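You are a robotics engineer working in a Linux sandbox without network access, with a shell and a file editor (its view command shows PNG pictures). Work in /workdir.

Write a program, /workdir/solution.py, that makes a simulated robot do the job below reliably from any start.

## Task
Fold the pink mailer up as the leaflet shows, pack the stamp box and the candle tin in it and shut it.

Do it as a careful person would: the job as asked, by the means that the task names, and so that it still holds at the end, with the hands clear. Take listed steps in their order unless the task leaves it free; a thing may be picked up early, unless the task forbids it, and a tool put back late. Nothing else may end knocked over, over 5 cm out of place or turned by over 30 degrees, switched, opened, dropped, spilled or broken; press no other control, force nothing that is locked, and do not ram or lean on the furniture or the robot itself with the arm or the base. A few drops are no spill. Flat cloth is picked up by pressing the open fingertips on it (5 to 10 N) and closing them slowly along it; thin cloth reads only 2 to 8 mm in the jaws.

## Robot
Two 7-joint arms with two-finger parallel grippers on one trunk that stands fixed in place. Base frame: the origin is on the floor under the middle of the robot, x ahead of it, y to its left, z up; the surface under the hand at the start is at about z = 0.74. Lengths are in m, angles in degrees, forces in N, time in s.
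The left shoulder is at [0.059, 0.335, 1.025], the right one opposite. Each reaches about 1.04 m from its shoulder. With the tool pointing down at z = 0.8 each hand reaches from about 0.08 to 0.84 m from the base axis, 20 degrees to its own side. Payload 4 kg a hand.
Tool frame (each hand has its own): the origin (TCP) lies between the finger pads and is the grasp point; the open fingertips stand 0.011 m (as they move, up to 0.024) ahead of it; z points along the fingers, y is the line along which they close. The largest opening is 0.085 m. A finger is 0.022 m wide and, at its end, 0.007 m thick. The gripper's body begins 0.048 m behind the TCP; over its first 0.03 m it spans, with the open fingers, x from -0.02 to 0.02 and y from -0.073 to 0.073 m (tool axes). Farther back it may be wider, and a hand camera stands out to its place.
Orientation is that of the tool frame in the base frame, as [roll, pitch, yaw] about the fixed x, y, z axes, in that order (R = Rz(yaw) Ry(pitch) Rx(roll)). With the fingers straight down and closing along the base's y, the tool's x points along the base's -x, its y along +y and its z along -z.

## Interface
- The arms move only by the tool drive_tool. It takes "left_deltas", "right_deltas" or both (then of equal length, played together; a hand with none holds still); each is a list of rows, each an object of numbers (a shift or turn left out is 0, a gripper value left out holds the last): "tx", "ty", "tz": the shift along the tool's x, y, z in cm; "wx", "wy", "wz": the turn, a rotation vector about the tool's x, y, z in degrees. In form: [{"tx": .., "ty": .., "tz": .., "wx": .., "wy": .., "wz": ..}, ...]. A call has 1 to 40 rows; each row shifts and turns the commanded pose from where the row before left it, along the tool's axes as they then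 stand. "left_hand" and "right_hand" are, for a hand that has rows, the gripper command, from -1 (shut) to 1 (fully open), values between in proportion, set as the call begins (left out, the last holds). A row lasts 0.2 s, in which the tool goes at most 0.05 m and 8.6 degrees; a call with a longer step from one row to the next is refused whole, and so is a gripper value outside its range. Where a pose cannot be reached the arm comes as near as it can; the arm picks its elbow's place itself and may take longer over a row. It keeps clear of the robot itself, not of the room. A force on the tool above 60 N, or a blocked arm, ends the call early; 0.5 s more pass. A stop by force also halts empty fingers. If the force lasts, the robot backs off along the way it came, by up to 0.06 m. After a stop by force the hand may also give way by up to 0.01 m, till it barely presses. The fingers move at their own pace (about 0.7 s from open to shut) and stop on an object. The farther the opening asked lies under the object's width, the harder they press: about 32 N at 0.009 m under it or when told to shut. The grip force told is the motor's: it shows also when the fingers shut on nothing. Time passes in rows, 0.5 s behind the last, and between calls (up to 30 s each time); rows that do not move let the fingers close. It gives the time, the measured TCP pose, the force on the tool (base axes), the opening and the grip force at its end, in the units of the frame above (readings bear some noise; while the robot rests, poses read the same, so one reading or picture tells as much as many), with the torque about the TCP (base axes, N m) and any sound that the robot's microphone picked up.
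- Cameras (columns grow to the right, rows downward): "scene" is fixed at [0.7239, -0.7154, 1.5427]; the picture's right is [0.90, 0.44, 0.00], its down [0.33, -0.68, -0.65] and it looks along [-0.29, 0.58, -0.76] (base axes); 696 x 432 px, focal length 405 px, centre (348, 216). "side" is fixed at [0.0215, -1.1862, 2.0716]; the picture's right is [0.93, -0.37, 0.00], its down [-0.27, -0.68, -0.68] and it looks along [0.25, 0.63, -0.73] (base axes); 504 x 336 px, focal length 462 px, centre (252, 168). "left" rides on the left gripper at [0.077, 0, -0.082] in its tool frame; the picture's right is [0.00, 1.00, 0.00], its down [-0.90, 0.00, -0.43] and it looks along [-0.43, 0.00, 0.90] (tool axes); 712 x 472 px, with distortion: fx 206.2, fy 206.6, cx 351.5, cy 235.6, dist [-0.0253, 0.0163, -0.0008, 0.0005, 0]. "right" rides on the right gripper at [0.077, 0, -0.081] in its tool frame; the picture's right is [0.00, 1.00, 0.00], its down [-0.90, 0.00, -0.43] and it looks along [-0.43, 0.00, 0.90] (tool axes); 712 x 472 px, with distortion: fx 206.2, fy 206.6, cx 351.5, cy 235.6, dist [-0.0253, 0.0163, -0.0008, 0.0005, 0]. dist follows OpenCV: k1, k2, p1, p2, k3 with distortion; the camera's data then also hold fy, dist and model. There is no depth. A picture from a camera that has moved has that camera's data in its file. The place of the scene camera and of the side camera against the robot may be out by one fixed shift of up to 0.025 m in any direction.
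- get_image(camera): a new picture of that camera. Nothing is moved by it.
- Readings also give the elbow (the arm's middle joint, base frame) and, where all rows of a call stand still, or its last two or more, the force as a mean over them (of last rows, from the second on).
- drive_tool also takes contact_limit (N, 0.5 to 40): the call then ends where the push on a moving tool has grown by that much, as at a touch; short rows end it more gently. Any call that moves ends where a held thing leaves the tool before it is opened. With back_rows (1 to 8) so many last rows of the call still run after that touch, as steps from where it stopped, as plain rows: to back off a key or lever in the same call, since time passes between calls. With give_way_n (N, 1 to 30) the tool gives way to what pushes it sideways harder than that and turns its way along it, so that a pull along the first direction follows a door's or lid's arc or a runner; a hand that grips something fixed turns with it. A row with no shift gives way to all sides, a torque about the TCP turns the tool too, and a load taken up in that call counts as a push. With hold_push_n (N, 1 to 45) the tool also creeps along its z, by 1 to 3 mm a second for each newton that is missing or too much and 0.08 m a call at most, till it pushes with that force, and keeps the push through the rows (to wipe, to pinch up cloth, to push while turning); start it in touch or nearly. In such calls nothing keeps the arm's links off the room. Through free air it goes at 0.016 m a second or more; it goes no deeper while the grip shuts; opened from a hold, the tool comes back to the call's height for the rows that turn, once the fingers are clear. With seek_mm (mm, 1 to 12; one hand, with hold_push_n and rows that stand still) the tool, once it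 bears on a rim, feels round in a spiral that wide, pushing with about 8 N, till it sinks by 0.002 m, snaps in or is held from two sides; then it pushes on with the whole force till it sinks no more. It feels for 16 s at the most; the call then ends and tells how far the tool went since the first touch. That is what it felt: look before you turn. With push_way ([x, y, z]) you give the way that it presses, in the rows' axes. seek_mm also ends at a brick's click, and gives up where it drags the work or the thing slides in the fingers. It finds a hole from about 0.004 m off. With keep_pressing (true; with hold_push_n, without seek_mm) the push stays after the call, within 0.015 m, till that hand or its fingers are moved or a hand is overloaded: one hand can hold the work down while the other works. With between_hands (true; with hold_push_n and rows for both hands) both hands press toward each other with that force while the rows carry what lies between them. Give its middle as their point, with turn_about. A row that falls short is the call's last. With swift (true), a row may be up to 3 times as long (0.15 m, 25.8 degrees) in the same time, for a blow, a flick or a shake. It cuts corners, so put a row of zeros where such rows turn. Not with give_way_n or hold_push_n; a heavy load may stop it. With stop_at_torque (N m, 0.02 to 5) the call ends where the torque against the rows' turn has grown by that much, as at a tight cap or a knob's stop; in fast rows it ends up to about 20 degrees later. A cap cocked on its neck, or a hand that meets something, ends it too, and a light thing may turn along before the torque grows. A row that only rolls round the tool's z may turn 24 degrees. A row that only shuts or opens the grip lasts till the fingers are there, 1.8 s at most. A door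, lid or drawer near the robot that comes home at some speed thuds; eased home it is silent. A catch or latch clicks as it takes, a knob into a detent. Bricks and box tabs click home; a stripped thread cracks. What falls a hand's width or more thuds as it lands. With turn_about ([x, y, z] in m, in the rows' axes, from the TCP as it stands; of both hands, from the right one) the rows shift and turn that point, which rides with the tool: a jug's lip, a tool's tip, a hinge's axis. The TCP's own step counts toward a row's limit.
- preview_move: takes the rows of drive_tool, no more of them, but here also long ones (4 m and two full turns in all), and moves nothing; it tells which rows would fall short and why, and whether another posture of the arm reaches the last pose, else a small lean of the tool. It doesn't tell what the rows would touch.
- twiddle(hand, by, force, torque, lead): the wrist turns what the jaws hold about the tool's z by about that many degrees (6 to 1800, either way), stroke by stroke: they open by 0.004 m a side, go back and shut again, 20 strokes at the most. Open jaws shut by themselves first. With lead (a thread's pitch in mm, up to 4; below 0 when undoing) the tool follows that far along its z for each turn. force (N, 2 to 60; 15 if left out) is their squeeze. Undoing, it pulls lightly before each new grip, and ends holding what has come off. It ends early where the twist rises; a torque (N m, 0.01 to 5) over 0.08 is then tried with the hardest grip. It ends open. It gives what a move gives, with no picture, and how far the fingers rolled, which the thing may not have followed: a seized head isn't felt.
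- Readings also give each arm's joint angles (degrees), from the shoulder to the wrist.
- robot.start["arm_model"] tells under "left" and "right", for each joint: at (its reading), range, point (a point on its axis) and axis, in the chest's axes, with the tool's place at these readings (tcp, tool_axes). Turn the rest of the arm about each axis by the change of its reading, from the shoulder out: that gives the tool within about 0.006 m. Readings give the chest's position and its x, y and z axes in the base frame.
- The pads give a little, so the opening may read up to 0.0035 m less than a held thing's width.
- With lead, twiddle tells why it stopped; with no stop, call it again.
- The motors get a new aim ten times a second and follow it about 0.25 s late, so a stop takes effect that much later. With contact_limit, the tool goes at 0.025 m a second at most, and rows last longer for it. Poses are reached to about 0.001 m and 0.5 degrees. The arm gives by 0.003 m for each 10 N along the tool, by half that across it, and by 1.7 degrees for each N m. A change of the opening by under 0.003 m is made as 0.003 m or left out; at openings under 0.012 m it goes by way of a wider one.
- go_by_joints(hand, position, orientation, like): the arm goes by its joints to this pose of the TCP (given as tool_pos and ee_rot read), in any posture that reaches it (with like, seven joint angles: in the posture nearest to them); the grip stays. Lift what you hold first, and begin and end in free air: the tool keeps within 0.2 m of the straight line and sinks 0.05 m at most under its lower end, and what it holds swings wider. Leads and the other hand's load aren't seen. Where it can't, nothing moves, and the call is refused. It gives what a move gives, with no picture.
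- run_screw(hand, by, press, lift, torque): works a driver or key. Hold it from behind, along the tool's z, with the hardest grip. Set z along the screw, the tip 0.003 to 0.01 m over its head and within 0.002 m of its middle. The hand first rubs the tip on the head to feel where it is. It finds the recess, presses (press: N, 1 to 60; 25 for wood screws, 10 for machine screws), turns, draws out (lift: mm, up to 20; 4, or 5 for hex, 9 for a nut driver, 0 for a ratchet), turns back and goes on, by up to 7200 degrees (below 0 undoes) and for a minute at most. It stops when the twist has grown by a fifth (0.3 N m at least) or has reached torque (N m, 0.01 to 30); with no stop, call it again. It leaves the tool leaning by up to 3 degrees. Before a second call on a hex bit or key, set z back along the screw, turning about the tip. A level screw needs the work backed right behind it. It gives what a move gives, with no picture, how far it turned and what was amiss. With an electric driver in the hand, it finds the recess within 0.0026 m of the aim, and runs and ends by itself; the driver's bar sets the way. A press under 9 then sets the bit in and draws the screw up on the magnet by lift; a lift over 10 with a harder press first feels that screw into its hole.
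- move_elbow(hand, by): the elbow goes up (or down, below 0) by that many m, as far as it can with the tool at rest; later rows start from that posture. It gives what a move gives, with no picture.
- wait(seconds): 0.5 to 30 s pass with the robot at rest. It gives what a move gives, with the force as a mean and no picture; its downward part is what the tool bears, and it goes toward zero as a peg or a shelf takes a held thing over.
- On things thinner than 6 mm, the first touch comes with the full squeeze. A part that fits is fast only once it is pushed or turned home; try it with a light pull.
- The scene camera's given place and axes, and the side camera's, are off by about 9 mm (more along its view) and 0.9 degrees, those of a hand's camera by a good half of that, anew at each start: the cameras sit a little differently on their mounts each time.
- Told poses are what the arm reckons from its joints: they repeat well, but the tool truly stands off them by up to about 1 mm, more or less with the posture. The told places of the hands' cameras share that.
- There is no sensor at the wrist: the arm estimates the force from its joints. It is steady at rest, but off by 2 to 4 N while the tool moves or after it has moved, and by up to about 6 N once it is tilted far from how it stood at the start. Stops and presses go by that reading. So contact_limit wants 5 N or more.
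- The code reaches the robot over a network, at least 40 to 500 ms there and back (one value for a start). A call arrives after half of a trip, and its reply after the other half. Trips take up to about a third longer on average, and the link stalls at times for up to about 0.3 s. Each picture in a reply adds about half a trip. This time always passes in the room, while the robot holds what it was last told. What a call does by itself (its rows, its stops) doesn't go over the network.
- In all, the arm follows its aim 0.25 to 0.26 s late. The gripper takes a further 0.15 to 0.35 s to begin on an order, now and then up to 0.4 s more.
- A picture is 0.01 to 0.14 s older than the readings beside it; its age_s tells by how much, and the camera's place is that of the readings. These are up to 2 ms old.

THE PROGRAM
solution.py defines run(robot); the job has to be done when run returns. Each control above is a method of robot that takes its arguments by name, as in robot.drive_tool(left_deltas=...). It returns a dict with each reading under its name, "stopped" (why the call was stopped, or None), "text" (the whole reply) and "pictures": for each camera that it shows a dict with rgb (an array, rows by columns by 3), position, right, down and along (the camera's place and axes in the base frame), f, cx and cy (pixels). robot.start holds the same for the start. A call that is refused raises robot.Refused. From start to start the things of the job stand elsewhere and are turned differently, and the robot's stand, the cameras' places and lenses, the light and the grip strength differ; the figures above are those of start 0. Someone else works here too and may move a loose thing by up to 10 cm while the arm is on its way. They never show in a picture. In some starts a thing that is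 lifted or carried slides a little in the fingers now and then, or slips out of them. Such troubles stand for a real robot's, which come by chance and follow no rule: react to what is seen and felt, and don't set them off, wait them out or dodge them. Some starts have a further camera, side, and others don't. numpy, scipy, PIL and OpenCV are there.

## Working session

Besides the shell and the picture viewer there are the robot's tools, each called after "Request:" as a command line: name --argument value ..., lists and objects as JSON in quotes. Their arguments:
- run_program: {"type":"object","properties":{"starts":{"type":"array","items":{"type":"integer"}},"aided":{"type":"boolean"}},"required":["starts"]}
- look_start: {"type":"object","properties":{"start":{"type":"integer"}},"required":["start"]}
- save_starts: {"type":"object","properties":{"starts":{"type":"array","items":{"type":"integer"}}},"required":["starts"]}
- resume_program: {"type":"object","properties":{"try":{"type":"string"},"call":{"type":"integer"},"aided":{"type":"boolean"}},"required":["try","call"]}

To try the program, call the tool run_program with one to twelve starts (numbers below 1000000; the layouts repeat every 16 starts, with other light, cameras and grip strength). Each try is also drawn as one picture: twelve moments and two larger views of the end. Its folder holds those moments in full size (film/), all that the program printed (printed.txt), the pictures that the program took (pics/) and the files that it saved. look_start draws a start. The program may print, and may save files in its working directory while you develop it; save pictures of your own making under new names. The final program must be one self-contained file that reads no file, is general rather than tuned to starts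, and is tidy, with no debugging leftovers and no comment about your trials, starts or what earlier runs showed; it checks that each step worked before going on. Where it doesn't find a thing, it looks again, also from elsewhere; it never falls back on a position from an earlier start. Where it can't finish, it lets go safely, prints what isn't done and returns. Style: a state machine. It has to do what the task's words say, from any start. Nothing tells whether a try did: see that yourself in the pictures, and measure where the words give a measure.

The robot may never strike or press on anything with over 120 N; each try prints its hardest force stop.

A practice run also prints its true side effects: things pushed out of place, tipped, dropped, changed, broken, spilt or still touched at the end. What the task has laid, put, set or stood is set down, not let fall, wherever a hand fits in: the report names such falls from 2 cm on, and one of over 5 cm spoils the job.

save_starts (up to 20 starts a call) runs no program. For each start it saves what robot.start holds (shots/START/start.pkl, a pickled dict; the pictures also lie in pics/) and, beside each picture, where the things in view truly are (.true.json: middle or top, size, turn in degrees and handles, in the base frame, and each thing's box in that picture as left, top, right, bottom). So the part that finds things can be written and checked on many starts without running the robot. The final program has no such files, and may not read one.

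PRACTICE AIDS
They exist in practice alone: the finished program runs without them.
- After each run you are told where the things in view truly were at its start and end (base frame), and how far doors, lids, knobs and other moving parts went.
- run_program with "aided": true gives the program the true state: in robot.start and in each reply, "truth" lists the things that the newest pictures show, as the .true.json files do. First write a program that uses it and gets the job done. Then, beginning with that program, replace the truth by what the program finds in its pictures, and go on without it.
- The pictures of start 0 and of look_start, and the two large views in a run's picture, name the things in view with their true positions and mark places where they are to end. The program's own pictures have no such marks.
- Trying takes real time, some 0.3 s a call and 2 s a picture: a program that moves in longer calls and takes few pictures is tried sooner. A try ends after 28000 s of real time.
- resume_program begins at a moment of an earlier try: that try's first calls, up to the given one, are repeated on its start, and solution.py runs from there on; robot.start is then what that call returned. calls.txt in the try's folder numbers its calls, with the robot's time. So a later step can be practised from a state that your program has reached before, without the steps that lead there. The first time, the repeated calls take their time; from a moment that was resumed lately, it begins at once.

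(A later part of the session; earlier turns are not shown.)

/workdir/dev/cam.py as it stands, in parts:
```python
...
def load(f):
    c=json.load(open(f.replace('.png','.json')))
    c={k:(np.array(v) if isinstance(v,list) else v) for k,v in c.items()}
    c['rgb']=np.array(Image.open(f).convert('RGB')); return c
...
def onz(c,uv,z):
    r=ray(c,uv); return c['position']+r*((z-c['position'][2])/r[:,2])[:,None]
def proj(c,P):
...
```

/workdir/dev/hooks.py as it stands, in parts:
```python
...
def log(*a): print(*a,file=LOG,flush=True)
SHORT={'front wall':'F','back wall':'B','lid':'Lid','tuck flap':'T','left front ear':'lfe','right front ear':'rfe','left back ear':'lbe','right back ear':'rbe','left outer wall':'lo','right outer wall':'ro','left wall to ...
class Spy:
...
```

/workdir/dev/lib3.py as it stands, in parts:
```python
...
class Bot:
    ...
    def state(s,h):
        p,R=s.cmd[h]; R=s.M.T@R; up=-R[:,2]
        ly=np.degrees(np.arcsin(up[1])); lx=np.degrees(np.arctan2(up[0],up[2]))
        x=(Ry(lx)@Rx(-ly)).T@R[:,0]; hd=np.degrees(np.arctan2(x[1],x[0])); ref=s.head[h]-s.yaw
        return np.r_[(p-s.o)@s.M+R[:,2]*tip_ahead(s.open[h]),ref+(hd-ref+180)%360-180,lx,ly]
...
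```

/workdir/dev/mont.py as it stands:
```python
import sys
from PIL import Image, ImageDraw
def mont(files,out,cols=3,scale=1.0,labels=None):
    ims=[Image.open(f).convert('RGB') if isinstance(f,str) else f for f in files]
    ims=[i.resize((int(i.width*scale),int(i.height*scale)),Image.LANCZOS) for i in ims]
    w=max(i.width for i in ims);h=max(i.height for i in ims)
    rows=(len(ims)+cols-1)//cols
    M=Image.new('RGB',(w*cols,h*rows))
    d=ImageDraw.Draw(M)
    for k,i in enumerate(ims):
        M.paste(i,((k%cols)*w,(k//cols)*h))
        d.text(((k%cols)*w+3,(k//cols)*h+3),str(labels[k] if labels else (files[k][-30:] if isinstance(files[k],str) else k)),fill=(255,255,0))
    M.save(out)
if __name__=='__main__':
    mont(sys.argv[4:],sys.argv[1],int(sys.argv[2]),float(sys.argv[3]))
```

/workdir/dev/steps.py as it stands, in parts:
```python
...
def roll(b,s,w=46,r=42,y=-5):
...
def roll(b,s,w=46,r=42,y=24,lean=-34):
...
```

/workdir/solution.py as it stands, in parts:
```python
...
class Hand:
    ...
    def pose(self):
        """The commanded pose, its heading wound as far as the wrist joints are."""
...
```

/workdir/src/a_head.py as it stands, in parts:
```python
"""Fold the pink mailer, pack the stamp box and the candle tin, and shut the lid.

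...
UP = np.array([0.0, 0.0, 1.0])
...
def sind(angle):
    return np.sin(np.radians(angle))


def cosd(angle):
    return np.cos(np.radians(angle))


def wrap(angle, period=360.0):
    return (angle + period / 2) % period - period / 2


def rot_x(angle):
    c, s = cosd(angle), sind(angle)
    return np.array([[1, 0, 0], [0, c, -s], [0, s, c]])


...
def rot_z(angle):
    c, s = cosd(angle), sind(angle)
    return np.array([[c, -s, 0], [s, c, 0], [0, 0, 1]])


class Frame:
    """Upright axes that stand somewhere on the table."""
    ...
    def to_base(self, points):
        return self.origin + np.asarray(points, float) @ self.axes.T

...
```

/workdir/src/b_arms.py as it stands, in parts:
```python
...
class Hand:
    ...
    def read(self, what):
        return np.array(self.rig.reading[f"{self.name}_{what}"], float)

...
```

```bash
cd /workdir; cat > src/c_vision.py <<'E'
# ---------------------------------------------------------------------------- the things

CARD = 2.6
FLOOR_X, FLOOR_Y = 93.3, 51.5       # the creases round the floor
WALL, WALL_TOP, INNER_WALL = 63.0, 7.0, 61.0
EAR_X, LID_X, LID, FLAP = 90.0, 82.0, 100.0, 56.0
STAMP_LENGTH, STAMP_WIDTH, STAMP_HEIGHT = 75.0, 48.0, 22.0
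TIN_WIDTH, TIN_HEIGHT = 56.0, 27.0


def unit(vectors):
    return vectors / np.linalg.norm(vectors, axis=-1, keepdims=True)


class Panel:
    """A flat convex piece.  Its own y runs away from the crease that joins it to its parent."""

    def __init__(self, outline, parent=None, at=(0, 0), turn=0.0):
        self.parent, self.at, self.turn = parent, np.array([*at, 0.0]), rot_z(turn)
        self.corners = np.array(outline, float)
        sides = np.roll(self.corners, -1, axis=0) - self.corners
        self.normals = unit(sides[:, ::-1] * [1, -1])
        self.normals *= np.sign(self.normals[0] @ (self.corners[0] - self.corners.mean(0)))
        self.offsets = (self.normals * self.corners).sum(1)
        counts = np.ceil(np.linalg.norm(sides, axis=1) / 6).astype(int)
        self.rim = np.vstack([corner + np.outer((np.arange(count) + 0.5) / count, side)
                              for corner, side, count in zip(self.corners, sides, counts)])
        self.outward = np.repeat(self.normals, counts, axis=0)

    def covers(self, points, margin=0.0):
        return (points[:, :2] @ self.normals.T - self.offsets).max(1) < margin


def strip(half_width, end, start=0.0):
    return [(-half_width, start), (half_width, start), (half_width, end), (-half_width, end)]


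def mailer_panels():
    ear = np.array([(2.5, 0), (60.5, 0), (60.5, 25), (45, 45), (2.5, 45)])
    wing = np.array([(0, 0), (3, 18), (8, 28), (26, 43), (51, 52), (76, 54), (100, 0)])
    flap = [(-78, 0), (78, 0), (78, 40), (73, 51), (62, FLAP), (-62, FLAP), (-73, 51), (-78, 40)]
    panels = {"floor": Panel(strip(FLOOR_X, FLOOR_Y, -FLOOR_Y)),
              "front wall": Panel(strip(EAR_X, WALL), "floor", (0, -FLOOR_Y), 180),
              "back wall": Panel(strip(EAR_X, WALL), "floor", (0, FLOOR_Y)),
              "lid": Panel(strip(LID_X, LID), "back wall", (0, WALL)),
              "flap": Panel(flap, "lid", (0, LID))}
    for name, side in (("right", 1), ("left", -1)):
        outer, top = f"{name} outer wall", f"{name} wall top"
        panels.update({
            outer: Panel(strip(52, WALL), "floor", (side * FLOOR_X, 0), -90 * side),
            top: Panel(strip(52, WALL_TOP), outer, (0, WALL)),
            f"{name} inner wall": Panel(strip(47, INNER_WALL), top, (0, WALL_TOP)),
            f"{name} front ear": Panel(ear * [side, 1], "front wall", (-side * EAR_X, 0), 90 * side),
            f"{name} back ear": Panel(ear * [-side, 1], "back wall", (side * EAR_X, 0), -90 * side),
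            f"{name} wing": Panel(wing * [-side, 1], "lid", (side * LID_X, 0), -90 * side)})
    return panels


def stamp_panels():
    x, y = STAMP_LENGTH / 2, STAMP_WIDTH / 2
    panels = {"top": Panel(strip(x, y, -y))}
    for turn, at, half in ((0, (0, y), x), (90, (-x, 0), y), (180, (0, -y), x), (270, (x, 0), y)):
        panels[f"side {turn}"] = Panel(strip(half, STAMP_HEIGHT), "top", at, turn)
    return panels


def tin_panels():
    angles = np.arange(0, 360, 10)
    return {"top": Panel(TIN_WIDTH / 2 * np.c_[cosd(angles), sind(angles)])}


class Thing:
    """A tree of panels, with its place and the angle of each crease in state."""

    def __init__(self, name, panels, colour, level, thickness=0.0, creases=0.0):
        self.name, self.panels, self.colour, self.thickness = name, panels, colour, thickness
        self.creases = [key for key, panel in panels.items() if panel.parent]
        self.state = dict.fromkeys(self.creases, creases)
        self.state.update(x=0.0, y=0.0, z=NOMINAL_TABLE_Z, yaw=0.0)
        self.level = level
        self.owner = np.repeat(list(panels), [len(panel.rim) for panel in panels.values()])

    def __getitem__(self, key):
        return self.state[key]

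    @property
    def frame(self):
        return Frame(self["x"], self["y"], self["z"], self["yaw"])

    def placed(self):
        """Axes and origin of every panel in the base frame."""
        frames = {}
        for name, panel in self.panels.items():
            if panel.parent:
                axes, origin = frames[panel.parent]
                frames[name] = axes @ panel.turn @ rot_x(self[name]), origin + axes @ panel.at
            else:
                frames[name] = self.frame.axes, self.frame.origin + UP * self.level
        return frames

    def rims(self, eye, inset=0.0):
        """Points round each panel's face that is turned to the eye, with outward and normal."""
        parts = []
        for panel, (axes, origin) in zip(self.panels.values(), self.placed().values()):
            normal = axes[:, 2] * np.sign((eye - origin) @ axes[:, 2])
            outward = panel.outward @ axes[:, :2].T
            points = origin + panel.rim @ axes[:, :2].T + normal * self.thickness / 2
            parts.append((points - inset * outward, outward, np.tile(normal, (len(points), 1))))
        return map(np.vstack, zip(*parts))

    def first_hit(self, eye, points):
        """Where each ray first meets another panel, in parts of the way to its point."""
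        nearest = np.full(len(points), np.inf)
        for name, (axes, origin) in self.placed().items():
            start, rays = (eye - origin) @ axes, (points - eye) @ axes
            share = (np.sign(start[2]) * self.thickness / 2 - start[2]) / (rays[:, 2] + 1e-9)
            hit = self.panels[name].covers(start + rays * share[:, None], self.thickness / 2)
            nearest = np.where(hit & (share > 0) & (self.owner != name),
                               np.minimum(nearest, share), nearest)
        return nearest

    def edges(self, view):
        """The rim points at which the thing's colour ends in this view.

        Gives their numbers, the points, and steps of one pixel across and along the edge.
        Against more card, an edge shows only where its pale cut face is turned to the eye.
        """
        eye = view.eye
        points, outward, normal = self.rims(eye)
        sight = unit(points - eye)
        pixel = np.linalg.norm(points - eye, axis=1, keepdims=True) / view.focal
        along = np.cross(normal, outward)
        across = unit(np.cross(sight, along))
        across *= np.sign((across * outward).sum(1, keepdims=True)) * pixel
        cut_face = -(sight * outward).sum(1) * self.thickness / pixel[:, 0] > 0.8
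        behind = self.first_hit(eye, points + 3 * across)
        usable = ((self.first_hit(eye, points - 2 * across) > 1)
                  & (np.isinf(behind) | (cut_face & (behind > 1.04)))
                  & ((sight * normal).sum(1) < -0.1))
        return np.flatnonzero(usable), points[usable], across[usable], (along * pixel)[usable]


# ---------------------------------------------------------------------------- seeing

MOUNT_SPREAD = (3.5, 3.5, 3.5, 0.4, 0.4, 0.4)


class View:
    """A picture of a hand camera as colour maps: 1 on a thing, 0 off it, NaN where dark.

    mount holds how far the camera sits off its told place: a shift and a turn.
    """

    def __init__(self, picture, mount):
        self.picture, self.mount, self.focal = picture, mount, picture["f"]
        self.position = np.array(picture["position"]) * 1000
        self.axes = np.array([picture[key] for key in ("right", "down", "along")])
        red, green, blue = cv2.split(picture["rgb"].astype(np.float32) + 8)
        pink, warm = np.log(red * blue / green ** 2), np.log(red / blue)
        wood = (green > 110) & (warm > 0.33) & (pink < 0)
        if wood.sum() > 1000:
            pink, warm = pink - np.median(pink[wood]), warm - np.median(warm[wood])
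        else:
            pink, warm = pink + 0.17, warm - 0.46
        card = np.clip(pink / 0.48, -0.1, 1.1)
        pale = np.clip(-warm / 0.3, 0, 1) * np.clip(1.4 - 1.8 * card, 0, 1)
        dark = np.maximum(red, green) < 70
        self.maps = {name: np.where(dark, np.nan, values).astype(np.float32)
                     for name, values in (("pink", card), ("pale", pale))}

    @property
    def eye(self):
        return self.position + np.array([self.mount[i] for i in range(3)]) @ self.axes

    def camera_axes(self):
        turn = Rotation.from_rotvec([self.mount[i] for i in range(3, 6)], degrees=True)
        return turn.as_matrix() @ self.axes

    def project(self, points):
        local = (points - self.eye) @ self.camera_axes().T
        x, y = (np.clip(local[..., i] / np.maximum(local[..., 2], 1e-3), -3, 3) for i in (0, 1))
        k1, k2, p1, p2, k3 = self.picture.get("dist", np.zeros(5))
        r2 = x * x + y * y
        radial = 1 + r2 * (k1 + r2 * (k2 + r2 * k3))
        column = x * radial + 2 * p1 * x * y + p2 * (r2 + 2 * x * x)
        row = y * radial + 2 * p2 * x * y + p1 * (r2 + 2 * y * y)
        return (column * self.focal + self.picture["cx"],
                row * self.picture.get("fy", self.focal) + self.picture["cy"])

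    def sample(self, colour, points):
        """A colour map read at a grid of points in the base frame."""
        column, row = (values.astype(np.float32) for values in self.project(points))
        return cv2.remap(self.maps[colour], column, row, cv2.INTER_LINEAR, borderValue=np.nan)


def search(thing, views, xs, ys, yaws):
    """Put the thing at that place of the grid where most of it shows in its colour."""
    places = np.array([(x, y, 0.0) for x in xs for y in ys])
    scores = np.zeros((len(yaws), len(places)))
    thing.state.update(x=0.0, y=0.0)
    for score, thing.state["yaw"] in zip(scores, yaws):
        inside, _, _ = thing.rims(views[0].eye, inset=4.0)
        inside = inside[::len(inside) // 120 + 1]
        for view in views:
            score += np.nansum(view.sample(thing.colour, places[:, None] + inside) - 0.5, axis=1)
    best = np.unravel_index(scores.argmax(), scores.shape)
    thing.state.update(x=places[best[1], 0], y=places[best[1], 1], yaw=yaws[best[0]])


def edge_drops(thing, view, reach):
    """How sharply the colour falls off across each edge, at half pixels up to reach from it."""
    numbers, points, across, along = thing.edges(view)
    offsets = np.arange(-reach - 1.5, reach + 1.6, 0.5)
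    if not len(numbers):
        return numbers, points, across, along, offsets[3:-3], np.zeros((0, len(offsets) - 6))
    lines = points[:, None] + offsets[:, None] * across[:, None]
    colour = np.mean([view.sample(thing.colour, lines + shift * along[:, None])
                      for shift in (-1.5, 0, 1.5)], axis=0)
    drops = (colour[:, :-6] - colour[:, 6:]) * (colour[:, :-6] > 0.55)
    return numbers, points, across, along, offsets[3:-3], drops


def find_edges(thing, view, reach):
    """Rim points whose edge was found, the planes of sight through them, and the share found."""
    numbers, points, across, along, offsets, drops = edge_drops(thing, view, reach)
    in_sight = ~np.isnan(drops[:, np.abs(offsets) <= 1.5]).any(1)
    drops = np.nan_to_num(drops)
    peak = (drops * np.exp(-(offsets / (reach + 2)) ** 2)).argmax(1)
    height = drops[np.arange(len(peak)), peak]
    near = np.abs(offsets - offsets[peak, None]) <= 2
    weights = np.maximum(drops - 0.5 * height[:, None], 0) * near + 1e-9
    found = points + across * (weights @ offsets / weights.sum(1))[:, None]
    planes = unit(np.cross(found - view.eye, along)) @ view.camera_axes().T
    good = in_sight & (height > 0.3)
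    return numbers[good], planes[good], int(in_sight.sum())


def fit(thing, views, spreads, reaches=(10, 6, 4, 3, 3), mounts=()):
    """Adjust the values named in spreads until the thing's edges lie on those in the views.

    Gives the number of rim points that then match and the number that are in sight.
    """
    unknowns = [(thing.state, key, spread) for key, spread in spreads.items()]
    unknowns += [(mount, *entry) for mount in mounts for entry in enumerate(MOUNT_SPREAD)]
    prior = np.array([values[key] for values, key, _ in unknowns])
    stiffness = np.array([spread for *_, spread in unknowns], float) ** -2

    def misses(found):
        parts = []
        for view, (numbers, planes, _) in zip(views, found):
            points, _, _ = thing.rims(view.eye)
            sight = unit(points[numbers] - view.eye) @ view.camera_axes().T
            parts.append((sight * planes).sum(1) * view.focal)
        return np.concatenate(parts)

    for reach in reaches:
        found = [find_edges(thing, view, reach) for view in views]
        miss = misses(found)
        slopes = np.zeros((len(miss), len(unknowns)))
        for column, (values, key, _) in enumerate(unknowns):
            values[key] += 0.01
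            slopes[:, column] = (misses(found) - miss) / 0.01
            values[key] -= 0.01
        away = np.array([values[key] for values, key, _ in unknowns]) - prior
        change = np.zeros(len(unknowns))
        for _ in range(6):
            weights = 1 / (1 + ((miss + slopes @ change) / (reach / 3)) ** 2) ** 2
            change = -np.linalg.solve(slopes.T * weights @ slopes + np.diag(stiffness),
                                      slopes.T * weights @ miss + stiffness * away)
        for (values, key, _), amount in zip(unknowns, change):
            values[key] += amount
    return int((np.abs(misses(found)) < 1.5).sum()), sum(count for *_, count in found)


def scan(thing, views, crease, angles):
    """Set a crease to that one of the angles at which the edges match best."""
    scores = []
    for thing.state[crease] in angles:
        score = 0.0
        for view in views:
            drops = edge_drops(thing, view, 2)[-1]
            score += np.nansum(np.clip(drops.max(1), 0, 0.6) - 0.25)
        scores.append(score)
    thing.state[crease] = float(angles[np.argmax(scores)])

E
cat > dev/vt.py <<'E'
import sys,glob,json,time,re; sys.path.insert(0,'/workdir/dev')
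from cam import load
from mont import mont
from PIL import Image
NOMINAL_TABLE_Z=740.0
for f in ('a_head','b_arms','c_vision'): exec(open(f'/workdir/src/{f}.py').read())
np.set_printoptions(precision=1,suppress=True,linewidth=200)
def truth(s):
    T={}
    for f in glob.glob(f'/workdir/shots/{s}/pics/*.true.json'): T.update({t['name']:t for t in json.load(open(f))['things']})
    return T
def tpose(T):
    m=T['pink mailer']; K={'front wall':(0,-51.5),'back wall':(0,51.5),'left outer wall':(-93.3,0),'right outer wall':(93.3,0),'left inner wall':(-163.2,0),'right inner wall':(163.2,0),'lid':(0,114.4),'tuck flap':(0,214.2)}
    K={k:v for k,v in K.items() if 'pink mailer '+k in T}
    a=np.array([(0,0)]+list(K.values()))@[1,1j]; c=np.array([m['centre'][:2]]+[T['pink mailer '+k]['pivot'][:2] for k in K])@[1000,1000j]
    r=((c-c.mean())*(a-a.mean()).conj()).sum(); r/=abs(r); o=c.mean()-r*a.mean()
    return np.array([o.real,o.imag,np.degrees(np.angle(r))])
def draw(things,v,sc=2,crop=True):
    im=cv2.resize(v.picture['rgb'],None,fx=sc,fy=sc,interpolation=cv2.INTER_CUBIC); U=[]
    for t in things:
        n,P,_,_=t.edges(v); g=set(find_edges(t,v,2)[0]); u=np.c_[v.project(P)]; U.append(u)
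        for k,p in zip(n,u): cv2.circle(im,tuple((((p+.5)*sc-.5)*8).astype(int)),8,(0,255,0) if k in g else (0,0,255),-1,shift=3)
    U=np.vstack(U)
    if crop and len(U):
        a=np.clip(U.min(0)-15,0,[690,450])*sc; b=np.clip(U.max(0)+15,20,[712,472])*sc; im=im[int(a[1]):int(b[1]),int(a[0]):int(b[0])]
    return Image.fromarray(im)
def Mailer(): return Thing('mailer',mailer_panels(),'pink',CARD/2,CARD)
def survey(s,start=False):
    M={h:dict.fromkeys(range(6),0.0) for h in('right','left')}
    F=[f for f in sorted(glob.glob(f'/workdir/runs/036_start{s}/pics/*.png')) if ('left' in f or 'right' in f) and (start or '000_' not in f)]
    return M,[View(load(f),M['left' if 'left' in f else 'right']) for f in F]
E
cat > /tmp/t1.py <<'E'
exec(open('/workdir/dev/vt.py').read())
for s in range(8):
    M,V=survey(s); m=Mailer(); T=tpose(truth(s)); t=time.time()
    search(m,V[2:6],np.arange(300,700,14.),np.arange(-250,251,14.),np.arange(-180,180,8.)); t1=time.time()
    P=lambda: np.array([m['x'],m['y'],m['yaw']])-T
    o=f'{s} search {P()}'
    r=fit(m,V,dict(x=50,y=50,yaw=20),(12,8,6)); o+=f' fit {P()} {r}'
    r=fit(m,V,dict(x=50,y=50,yaw=20,z=10),(6,4,3,3),M.values()); o+=f' cal {P()} z{m["z"]:.1f} {r}'
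    print(o,*[np.array(list(q.values())) for q in M.values()],f'{t1-t:.1f} {time.time()-t1:.1f}')
    if s==0: mont([draw([m],v,3) for v in V[2:6]],'/workdir/dev/m.png',2,.8)
E
python3 /tmp/t1.py
```

```text
0 search [11.4  1.4  2.3] fit [2.9 3.7 0.2] (724, 1931) cal [-0.8 -0.6  0.2] z739.5 (1794, 1953) [ 3.7 -7.5  1.5  0.  -0.5  0.1] [ 1.5  1.8 -2.6  0.4  0.2 -0.3] 1.0 0.7
1 search [ 5.4  7.3 -3.9] fit [-0.9  2.4 -1.1] (957, 1837) cal [-0.7 -0.   0. ] z739.9 (1614, 1816) [ 4.6  2.7  8.3 -0.4 -0.4  0.4] [ 3.5 -1.4 -5.7  0.4 -0.2  0.6] 0.7 0.7
2 search [-1.9 11.8 -1.5] fit [-2.8 13.9 -0.2] (664, 1800) cal [ 0.7  0.6 -0. ] z740.2 (1566, 1788) [ 3.3 -1.3  6.  -0.3 -0.4  0.1] [ 2.5 10.   4.8  0.3 -0.1  0.1] 0.7 0.7
3 search [10.7  7.9 -2.2] fit [0.8 1.9 0.1] (741, 1958) cal [0.5 0.5 0.1] z738.9 (1718, 1917) [-1.1  1.3 14.6  0.3 -0.5 -0.4] [ 1.9  2.4 -3.7  0.4 -0.1  0.6] 0.8 0.8
4 search [-3.  -2.   2.2] fit [-0.8 -1.  -0.2] (799, 1891) cal [-1.1  0.2 -0.1] z740.1 (1654, 1872) [ 3.8  5.4  3.2  0.1  0.1 -0.1] [-1.   1.5  1.6  0.1 -0.4 -0.2] 0.7 0.7
5 search [11.8  5.   2.7] fit [-0.   0.2  0.1] (948, 1949) cal [-0.  -0.4  0. ] z739.2 (1733, 1929) [ 5.6 -6.7  6.3 -0.1  0.7  0.4] [ 5.4  1.5  2.2 -0.2  0.7  0.7] 0.7 0.7
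6 search [ 60.1 -69.8 228.5] fit [ 68.3 -96.8 227.3] (157, 1920) cal [ 73.1 -96.5 227.3] z741.0 (208, 1924) [-1.4  1.1 -2.5  0.4 -0.1 -0.1] [-1.9  1.9  1.5  0.1  0.3  0.3] 0.7 0.7
7 search [ 1.2  3.6 -2.4] fit [ 0.6 -0.2  0.2] (995, 2003) cal [ 0.2 -0.1 -0.2] z740.1 (1830, 2015) [ 7.9 -2.8 -1.2  0.1 -0.  -0.2] [-1.4 -3.8 -8.7  0.5  0.3 -0.8] 0.7 0.7
```

View /workdir/dev/m.png

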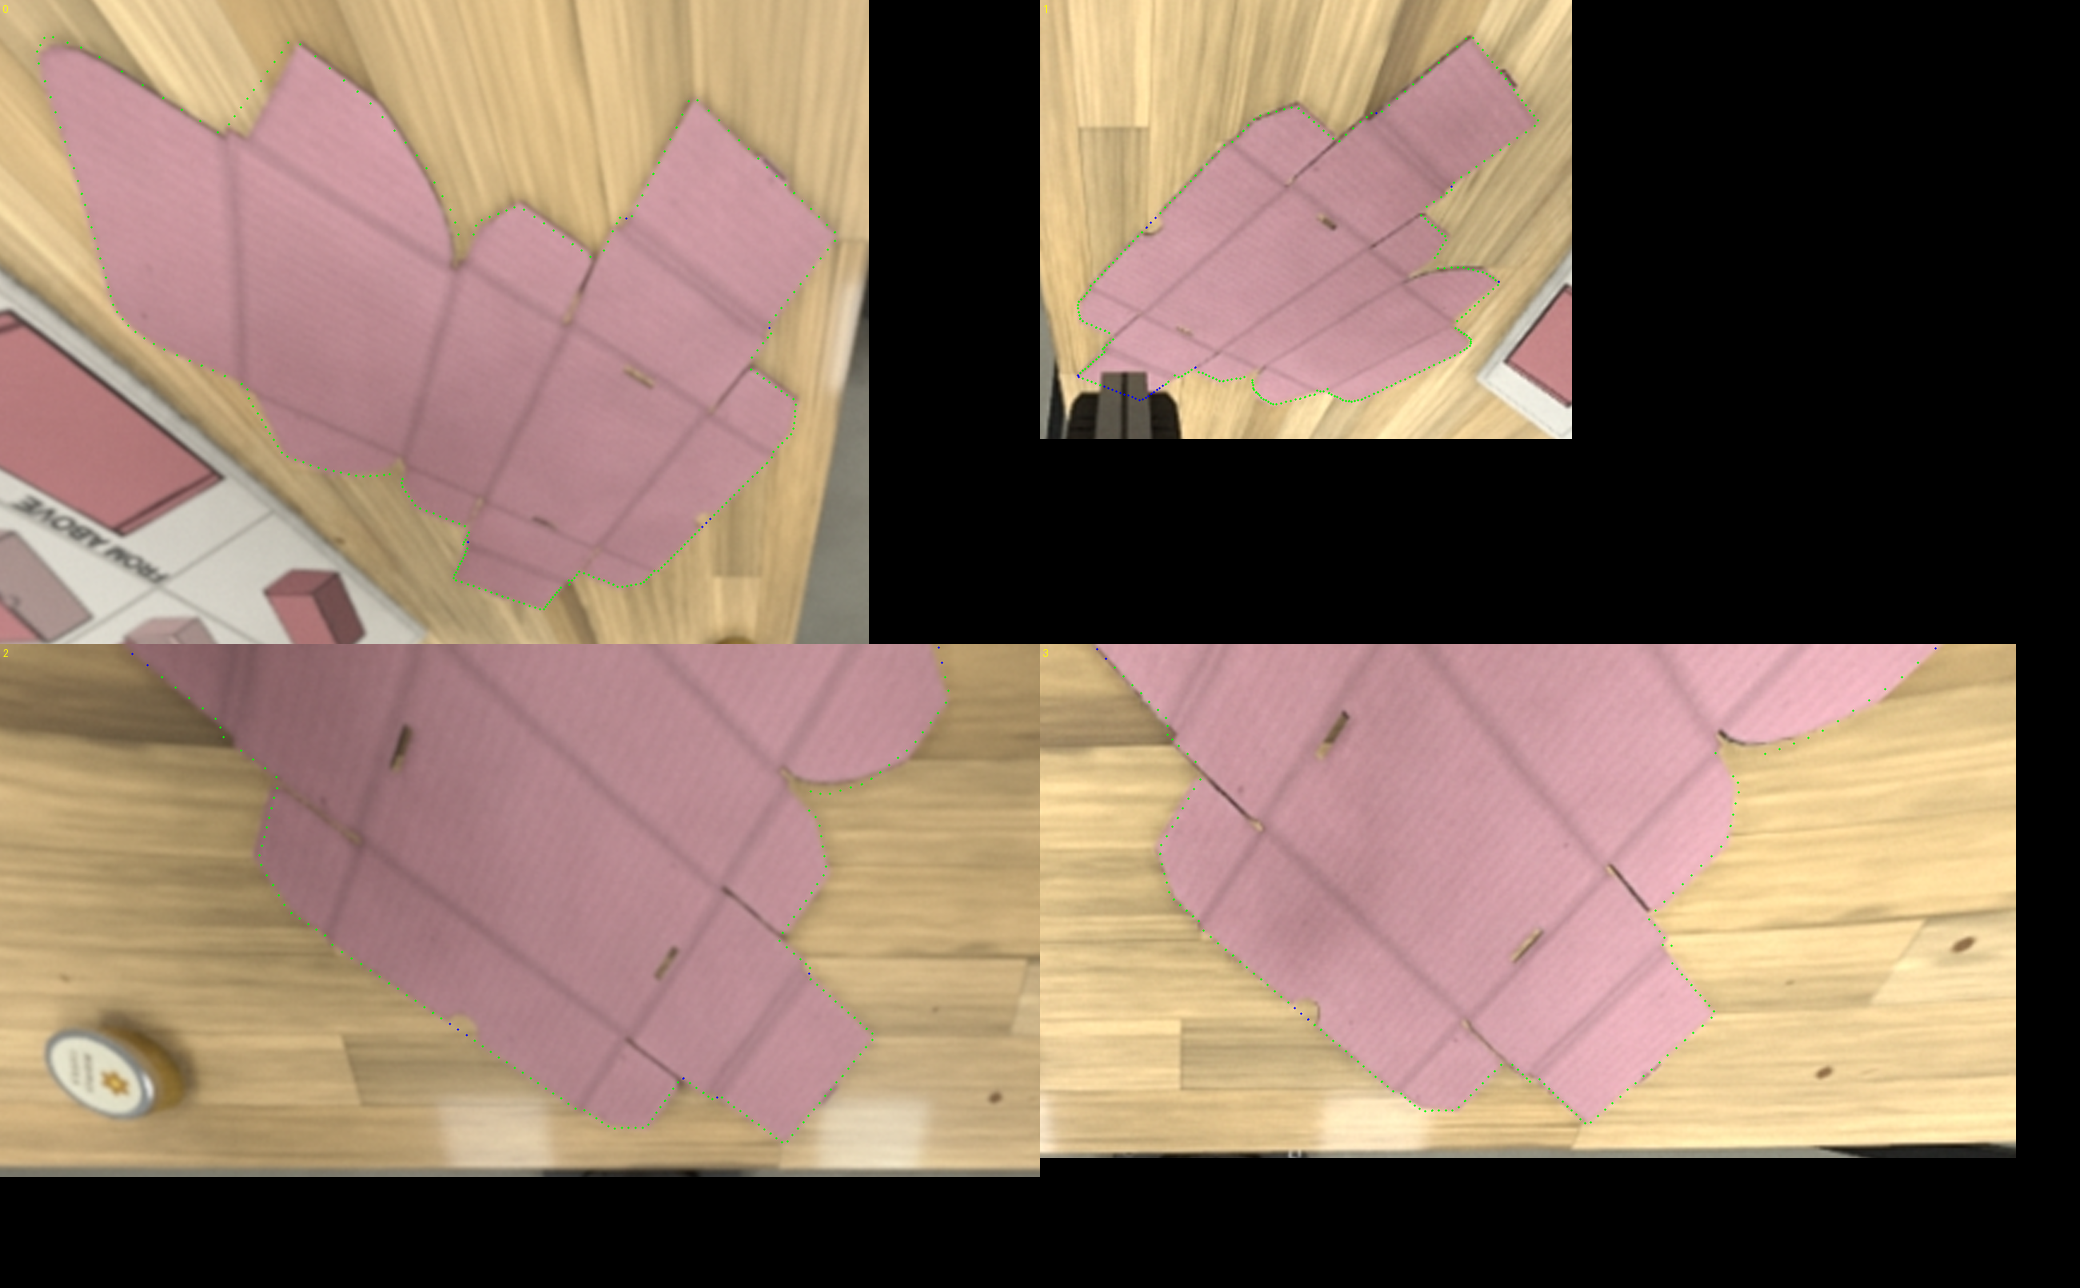

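```bash
cd /workdir; python3 - <<'E'
import re
p='src/c_vision.py'; s=open(p).read()
a=s.index('def search('); b=s.index('def edge_drops')
s=s[:a]+'''def search(thing, views, reach, step, turns):
    """Move the thing to that place nearby where its outline stands out best in the views."""
    line = np.arange(-reach, reach + 1, step)
    shifts = np.array([(x, y, 0.0) for x in line for y in line])
    scores = np.zeros((len(turns), len(shifts)))
    origin = thing.frame.origin
    for view in views:
        numbers = thing.edges(view)[0]
        if not len(numbers):
            continue
        numbers = numbers[::len(numbers) // 70 + 1]
        sides = [next(thing.rims(view.eye, inset))[numbers] - origin for inset in (6, -6)]
        for score, turn in zip(scores, turns):
            inside, outside = (view.sample(thing.colour, origin + shifts[:, None] + side @ rot_z(turn).T)
                               for side in sides)
            score += np.nansum(inside - np.maximum(outside, 0.2), axis=1)
    turn, shift = np.unravel_index(scores.argmax(), scores.shape)
    for key, change in zip(("x", "y", "yaw"), (*shifts[shift, :2], turns[turn])):
        thing.state[key] += change


'''+s[b:]
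s=s.replace('MOUNT_SPREAD = (3.5, 3.5, 3.5, 0.4, 0.4, 0.4)','MOUNT_SPREAD = (5, 5, 5, 0.5, 0.5, 0.5)')
open(p,'w').write(s)
E
cat > /tmp/t1.py <<'E'
exec(open('/workdir/dev/vt.py').read())
acc=[]; xs=np.arange(-240,240.1,.5); ys=np.arange(-125,285,.5); G=np.stack([*np.meshgrid(xs,ys),np.full((len(ys),len(xs)),2.6)],-1)
for s in range(8):
    M,V=survey(s); m=Mailer(); T=tpose(truth(s)); t=time.time(); m.state.update(x=500.,y=0.)
    search(m,V[2:6],200,12,np.arange(-180,180,6.)); t1=time.time()
    P=lambda: np.array([m['x'],m['y'],m['yaw']])-T
    o=f'{s} search {P()}'
    r=fit(m,V,dict(x=50,y=50,yaw=20),(12,8,6)); o+=f' fit {P()} {r}'
    r=fit(m,V,dict(x=50,y=50,yaw=20,z=10),(10,6,4,3,3),M.values()); o+=f' cal {P()} z{m["z"]:.1f} {r}'
    print(o,f'{t1-t:.1f} {time.time()-t1:.1f}')
    acc+=[v.sample('pink',m.frame.to_base(G)) for v in V]
A=np.nanmedian(np.array(acc),0); A=(A+A[:,::-1])/2
c=max(cv2.findContours((A>.5).astype(np.uint8),cv2.RETR_EXTERNAL,cv2.CHAIN_APPROX_NONE)[0],key=len)
c=cv2.approxPolyDP(c,1.0,True)[:,0]; P=np.c_[xs[c[:,0]],ys[c[:,1]]]; print(' '.join(f'({x:g},{y:g})' for x,y in P if x>=0))
E
python3 /tmp/t1.py 2>&1 | grep -v -i warn
```

```text
0 search [-0.6  9.4  0.3] fit [2.9 3.7 0.2] (724, 1931) cal [-0.8 -0.6  0.2] z739.4 (1794, 1953) 1.2 0.9
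1 search [-2.6  9.3  0.1] fit [-0.9  2.4 -1.1] (957, 1837) cal [-0.7 -0.1  0. ] z739.7 (1615, 1816) 1.2 0.9
2 search [-7.9 15.8 -1.5] fit [-2.8 13.9 -0.2] (660, 1795) cal [ 0.7  0.6 -0. ] z740.1 (1566, 1788) 1.3 0.9
3 search [ 6.7  5.9 -2.2] fit [0.8 1.9 0. ] (741, 1957) cal [0.5 0.5 0.1] z738.6 (1717, 1917) 1.3 0.9
4 search [ 1.  -4.   2.2] fit [-0.8 -1.  -0.2] (798, 1891) cal [-1.1  0.2 -0.1] z740.1 (1653, 1871) 1.2 0.9
5 search [ 7.8 -5.   2.7] fit [-0.   0.2  0.1] (948, 1949) cal [ 0.  -0.4  0. ] z738.9 (1734, 1929) 1.3 0.9
6 search [ 8.1  0.2 -1.5] fit [ 1.1 -1.2 -0.5] (883, 1849) cal [ 0.  -0.2 -0. ] z738.4 (1661, 1848) 1.3 0.9
7 search [-0.8 -0.4  1.6] fit [ 0.6 -0.2  0.2] (1000, 2002) cal [ 0.2 -0.1 -0.2] z740.3 (1829, 2015) 1.3 0.9
(55,271) (63,269.5) (69.5,265.5) (73.5,261) (76.5,254.5) (77.5,248.5) (77.5,217.5) (82,213) (83.5,208.5) (86.5,206) (131,190.5) (135,188) (136,184.5) (136,161.5) (134,156.5) (130,150.5) (118,136) (112,130.5) (100,122) (90.5,118) (89,116.5) (93,112.5) (108.5,111.5) (113,110.5) (132.5,99.5) (136.5,96) (137,60) (135.5,56.5) (135.5,55) (136.5,54) (140,53) (154.5,52.5) (158.5,49.5) (161.5,48.5) (185,48) (220,46) (223,44.5) (224,41) (224,13) (226.5,7) (227,-5) (224.5,-11.5) (224,-15.5) (224.5,-24) (223.5,-44) (221,-46) (161,-48.5) (159,-49) (155,-52.5) (140,-53) (136.5,-54) (135.5,-55) (137.5,-62.5) (137.5,-91) (136.5,-96) (131.5,-100) (113.5,-110) (110,-111) (93.5,-112) (88.5,-114) (82,-114.5) (15.5,-114.5) (12,-113.5) (7,-106.5) (2,-104)
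```

```bash
cd /workdir; python3 - <<'E'
p='src/c_vision.py'; s=open(p).read()
a=s.index('    ear = np.array'); b=s.index('    panels = {"floor"')
s=s[:a]+'''    ear = np.array([(3, 0), (60.5, 0), (59.5, 21), (45, 47), (3, 47)])
    wing = np.array([(0, 0), (7.5, 18), (21, 36), (45, 54), (75, 54), (93.5, 0)])
    flap = np.array([(77.5, 0), (77.5, 37), (73, 48), (66, 54), (57, FLAP)])
    flap = np.vstack([flap, flap[::-1] * [-1, 1]])
'''+s[b:]
s=s.replace('90.0, 82.0, 100.0, 56.0','90.0, 82.0, 100.0, 56.5').replace('Panel(strip(52, WALL)','Panel(strip(52.5, WALL)').replace('strip(52, WALL_TOP)','strip(49, WALL_TOP)')
s+='''
def measure_table(views, level, items):
    """The x of the table's near edge, and of the foot of what stands behind the mailer."""
    xs, ys = np.arange(100.0, 1000, 4), np.arange(-280.0, 281, 8)
    grid = np.stack([*np.meshgrid(xs, ys), np.full((len(ys), len(xs)), level)], axis=-1)
    seen = np.array([view.sample("table", grid) for view in views])
    bare = np.nansum(seen, axis=0) > 0.4 * np.maximum(np.isfinite(seen).sum(0), 1)
    for item in items:
        bare |= np.linalg.norm(grid - item.frame.origin, axis=-1) < 70
    bare = cv2.morphologyEx(bare.astype(np.uint8), cv2.MORPH_CLOSE, np.ones((3, 3)))
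    near = np.argmax(bare.mean(0) > 0.6)
    blocked = (1 - bare).sum(0) * (xs > xs[near] + 300)
    return xs[near], xs[np.argmax(blocked >= 5)] if blocked.max() >= 5 else xs[-1]

'''
s=s.replace('''        self.maps = {name: np.where(dark, np.nan, values).astype(np.float32)
                     for name, values in (("pink", card), ("pale", pale))}''','''        table = (warm > -0.14) | (card > 0.6)
        self.maps = {name: np.where(dark, np.nan, values).astype(np.float32)
                     for name, values in (("pink", card), ("pale", pale), ("table", table))}''')
open(p,'w').write(s)
E
cat > /tmp/t2.py <<'E'
exec(open('/workdir/dev/vt.py').read())
ims=[]
for s in range(8):
    M,V=survey(s,True); m=Mailer(); TT=truth(s); T=tpose(TT); t=time.time(); m.state.update(x=T[0]+5,y=T[1],yaw=T[2])
    r=fit(m,V,dict(x=50,y=50,yaw=20,z=10),(12,10,6,4,3,3),M.values()); o=f'{s} {np.array([m["x"],m["y"],m["yaw"]])-T} z{m["z"]:.1f} {r}'
    I=[]
    for name,pan,h,sd,turns,cr in (('stamp box',stamp_panels(),22,-1,np.arange(0,180,15.),-90.),('candle tin',tin_panels(),27,1,[0.],0)):
        it=Thing(name,pan,'pale',h,0,cr); it.state.update(x=480.,y=sd*380.,z=m['z']); t=time.time()
        search(it,V,280,7,turns); tt=TT[name]; P=lambda: np.array([it['x']-tt['centre'][0]*1000,it['y']-tt['centre'][1]*1000,wrap(it['yaw']-tt['yaw'],180)*(sd<0)])
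        o+=f' | {P()}'; r=fit(it,V,dict(x=30,y=30,yaw=20) if sd<0 else dict(x=30,y=30),(6,4,3,3)); o+=f' {P()} {r} {time.time()-t:.1f}'; I.append(it)
    e=measure_table(V,m['z'],I); print(o,e)
    xs,ys=np.arange(100.,1000,4),np.arange(-280.,281,4); G=np.stack([*np.meshgrid(xs,ys),np.full((len(ys),len(xs)),740.)],-1)
    S=np.array([v.sample('table',G) for v in V]); im=np.nan_to_num(np.nanmean(S,0))*255; im=np.dstack([im]*3).astype(np.uint8)
    for x in e: im[:,int((x-100)/4)]=(255,0,0)
    ims.append(Image.fromarray(im))
mont(ims,'/workdir/dev/m.png',4,1.3)
E
python3 /tmp/t2.py 2>&1 | grep -v -i warn
```

```text
  S=np.array([v.sample('table',G) for v in V]); im=np.nan_to_num(np.nanmean(S,0))*255; im=np.dstack([im]*3).astype(np.uint8)
0 [-0.9 -0.6  0.1] z739.7 (2383, 2438) | [-2.  0. -8.] [-0.3 -0.5 -0.5] (231, 258) 4.7 | [ 2. -4.  0.] [-0.6 -1.6  0. ] (230, 245) 0.3 (np.float64(352.0), np.float64(788.0))
1 [-0.5 -0.   0. ] z739.2 (2181, 2221) | [-2.  5.  5.] [-1.1  0.5  0.2] (119, 141) 3.6 | [ 2. -1.  0.] [-0.4 -0.1  0. ] (226, 252) 0.3 (np.float64(252.0), np.float64(704.0))
2 [ 0.8  0.6 -0. ] z740.1 (2197, 2264) | [ 5. -1.  4.] [0.9 1.  0.3] (216, 257) 3.6 | [1. 3. 0.] [ 1.2 -0.   0. ] (231, 245) 0.3 (np.float64(252.0), np.float64(748.0))
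3 [0.5 0.5 0.2] z738.7 (2333, 2378) | [-2.  5.  5.] [1.5 1.2 0.4] (345, 371) 3.8 | [ 1. -3.  0.] [-0.6 -0.1  0. ] (284, 298) 0.3 (np.float64(252.0), np.float64(712.0))
4 [-1.1  0.2 -0.1] z739.9 (2295, 2344) | [-5.  3. -6.] [-2.7  1.3 -0.2] (191, 209) 3.6 | [-3. -4. -0.] [ 0.3 -0.1 -0. ] (212, 247) 0.3 (np.float64(252.0), np.float64(700.0))
5 [ 0.1 -0.6  0. ] z739.1 (2396, 2444) | [4. 2. 2.] [-0.5 -0.9 -0.3] (267, 335) 3.7 | [-1.  0. -0.] [-0.3 -1.7 -0. ] (265, 265) 0.3 (np.float64(304.0), np.float64(776.0))
6 [-0.2 -0.2 -0. ] z738.6 (2298, 2347) | [-2.  2.  0.] [-0.   0.2  0.2] (234, 277) 3.7 | [ 2.  0. -0.] [-0.9 -0.5 -0. ] (293, 298) 0.3 (np.float64(300.0), np.float64(804.0))
7 [ 0.2 -0.2 -0.2] z739.5 (2408, 2466) | [-5.  0. -8.] [-1.5  0.2  0.1] (352, 416) 3.7 | [ 1.  0. -0.] [ 1.4 -0.6 -0. ] (215, 225) 0.3 (np.float64(304.0), np.float64(764.0))
```

View /workdir/dev/m.png

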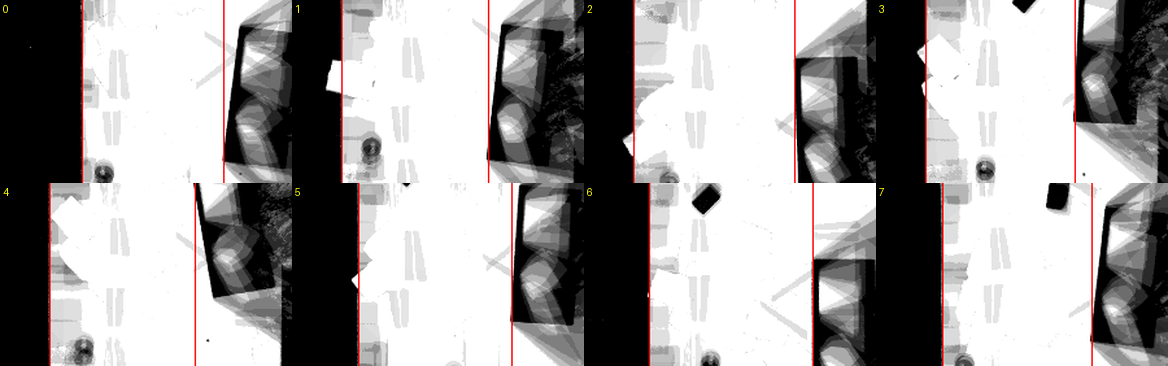

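```bash
cd /workdir
grep -h "^    drag2\|; drag2" runs/02*/solution.py | sort -u | cut -c1-200; cat > /tmp/t3.py <<'E'
exec(open('/workdir/dev/vt.py').read())
M,V=survey(7,True); m=Mailer(); T=tpose(truth(7)); m.state.update(x=T[0]+5,y=T[1],yaw=T[2]); fit(m,V,dict(x=50,y=50,yaw=20,z=10),(12,10,6,4,3,3),M.values()); print(T)
def case(files,pose,ang,free,sc=()):
    V=[View(load(f'/workdir/runs/{f}.png'),M['left' if 'left' in f else 'right']) for f in files]
    m.state.update(dict.fromkeys(m.creases,0.)); m.state.update(x=pose[0],y=pose[1],yaw=pose[2])
    for k,v in ang.items():
        for c in m.creases:
            if c.endswith(k): m.state[c]=v
    t=time.time(); r=fit(m,V,dict(x=20,y=20,yaw=8,**free(m)))
    o=''
    for c in sc: scan(m,V,c,np.arange(-20,131,6.)); o+=f' {c}={m[c]:.0f}'
    r2=fit(m,V,dict(x=20,y=20,yaw=8,**free(m)),(5,3,3))
    print(files,r,r2,o,f'{time.time()-t:.1f}s\n   ',' '.join(f"{''.join(w[0] for w in k.split()) if ' ' in k else k}={v:.1f}" for k,v in m.state.items() if abs(v)>2))
    return [draw([m],v,1.5) for v in V]
allf=lambda m:{c:8 for c in m.creases}
I=case(['023_start7/pics/110_right','023_start7/pics/109_left'],T+[4,-4,1],{'front wall':35,'flap':35,'right inner wall':30},allf,['front wall','flap','left inner wall','right inner wall'])
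I+=case(['028_start7/pics/281_right'],(490,0,-90),{'front wall':86,'back wall':86,'ear':90,'right front ear':-10,'flap':45,'inner wall':30},allf,['right front ear','left back ear','right back ear','left front ear'])
I+=case(['028_start7/pics/296_right'],(490,0,-90),{'front wall':86,'back wall':86,'ear':90,'flap':45,'inner wall':30},allf,['right front ear','left back ear','right back ear','left front ear'])
I+=case(['032_start7/pics/398_right','032_start7/pics/397_left'],(490,0,-90),{'wall':90,'ear':90,'flap':45,'top':90},allf)
mont(I,'/workdir/dev/m.png',3,.85)
E
python3 /tmp/t3.py 2>&1 | grep -v -i warn; grep -h "ear done\|\] ears\|\] off" runs/028_start7/log.txt runs/032_start7/log.txt | cut -c1-200
```

```text
    drag2(b,490,-10,-90,(-145,0,180,-22,0),(145,0,0,22,0),z=100)
[480.8  40.4 -73.6]
['023_start7/pics/110_right', '023_start7/pics/109_left'] (24, 367) (21, 255)  front wall=82 flap=130 left inner wall=130 right inner wall=70 1.2s
    fw=83.1 bw=-2.4 lid=-4.3 flap=130.0 row=3.9 riw=70.0 rw=9.7 liw=130.0 lfe=5.3 x=480.8 y=28.6 z=739.5 yaw=-77.3
['028_start7/pics/281_right'] (184, 223) (192, 234)  right front ear=-14 left back ear=100 right back ear=88 left front ear=-2 0.6s
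    fw=78.7 bw=79.4 flap=38.1 row=4.5 rwt=-2.4 riw=29.8 rfe=-10.9 rbe=90.2 rw=2.6 liw=30.1 lbe=90.8 x=483.3 y=-10.1 z=739.5 yaw=-90.8
['028_start7/pics/296_right'] (196, 237) (197, 240)  right front ear=94 left back ear=100 right back ear=88 left front ear=-2 0.6s
    fw=78.7 bw=79.4 flap=42.0 row=3.5 riw=30.5 rfe=93.6 rbe=90.2 rw=2.3 liw=29.3 lbe=94.3 x=483.0 y=-10.2 z=739.5 yaw=-90.6
['032_start7/pics/398_right', '032_start7/pics/397_left'] (225, 239) (223, 238)  0.2s
    fw=88.9 bw=88.3 lid=2.7 row=89.2 rwt=89.7 riw=90.0 rfe=90.5 rbe=89.9 low=88.9 lwt=89.7 liw=90.0 lfe=90.6 lbe=89.9 x=483.3 y=-9.8 z=739.5 yaw=-90.9
[27] ear done | F=82 B=81 lfe=91 rfe=-17 lbe=92 li=18 ri=34 | at [-0.  0.] -91.0 
[39] ear done | F=81 B=81 lfe=91 rfe=94 lbe=92 li=19 ri=34 | at [-0.  0.] -91.0 
[44] ears | F=81 B=81 lfe=91 rfe=94 lbe=92 li=19 ri=34 | at [-0. -0.] -91.0 
[51] off | lfe=89 rfe=89 rbe=89 lo=90 ro=90 lt=89 rt=84 li=90 ri=96 | at [0. 0.] -91.0 
```

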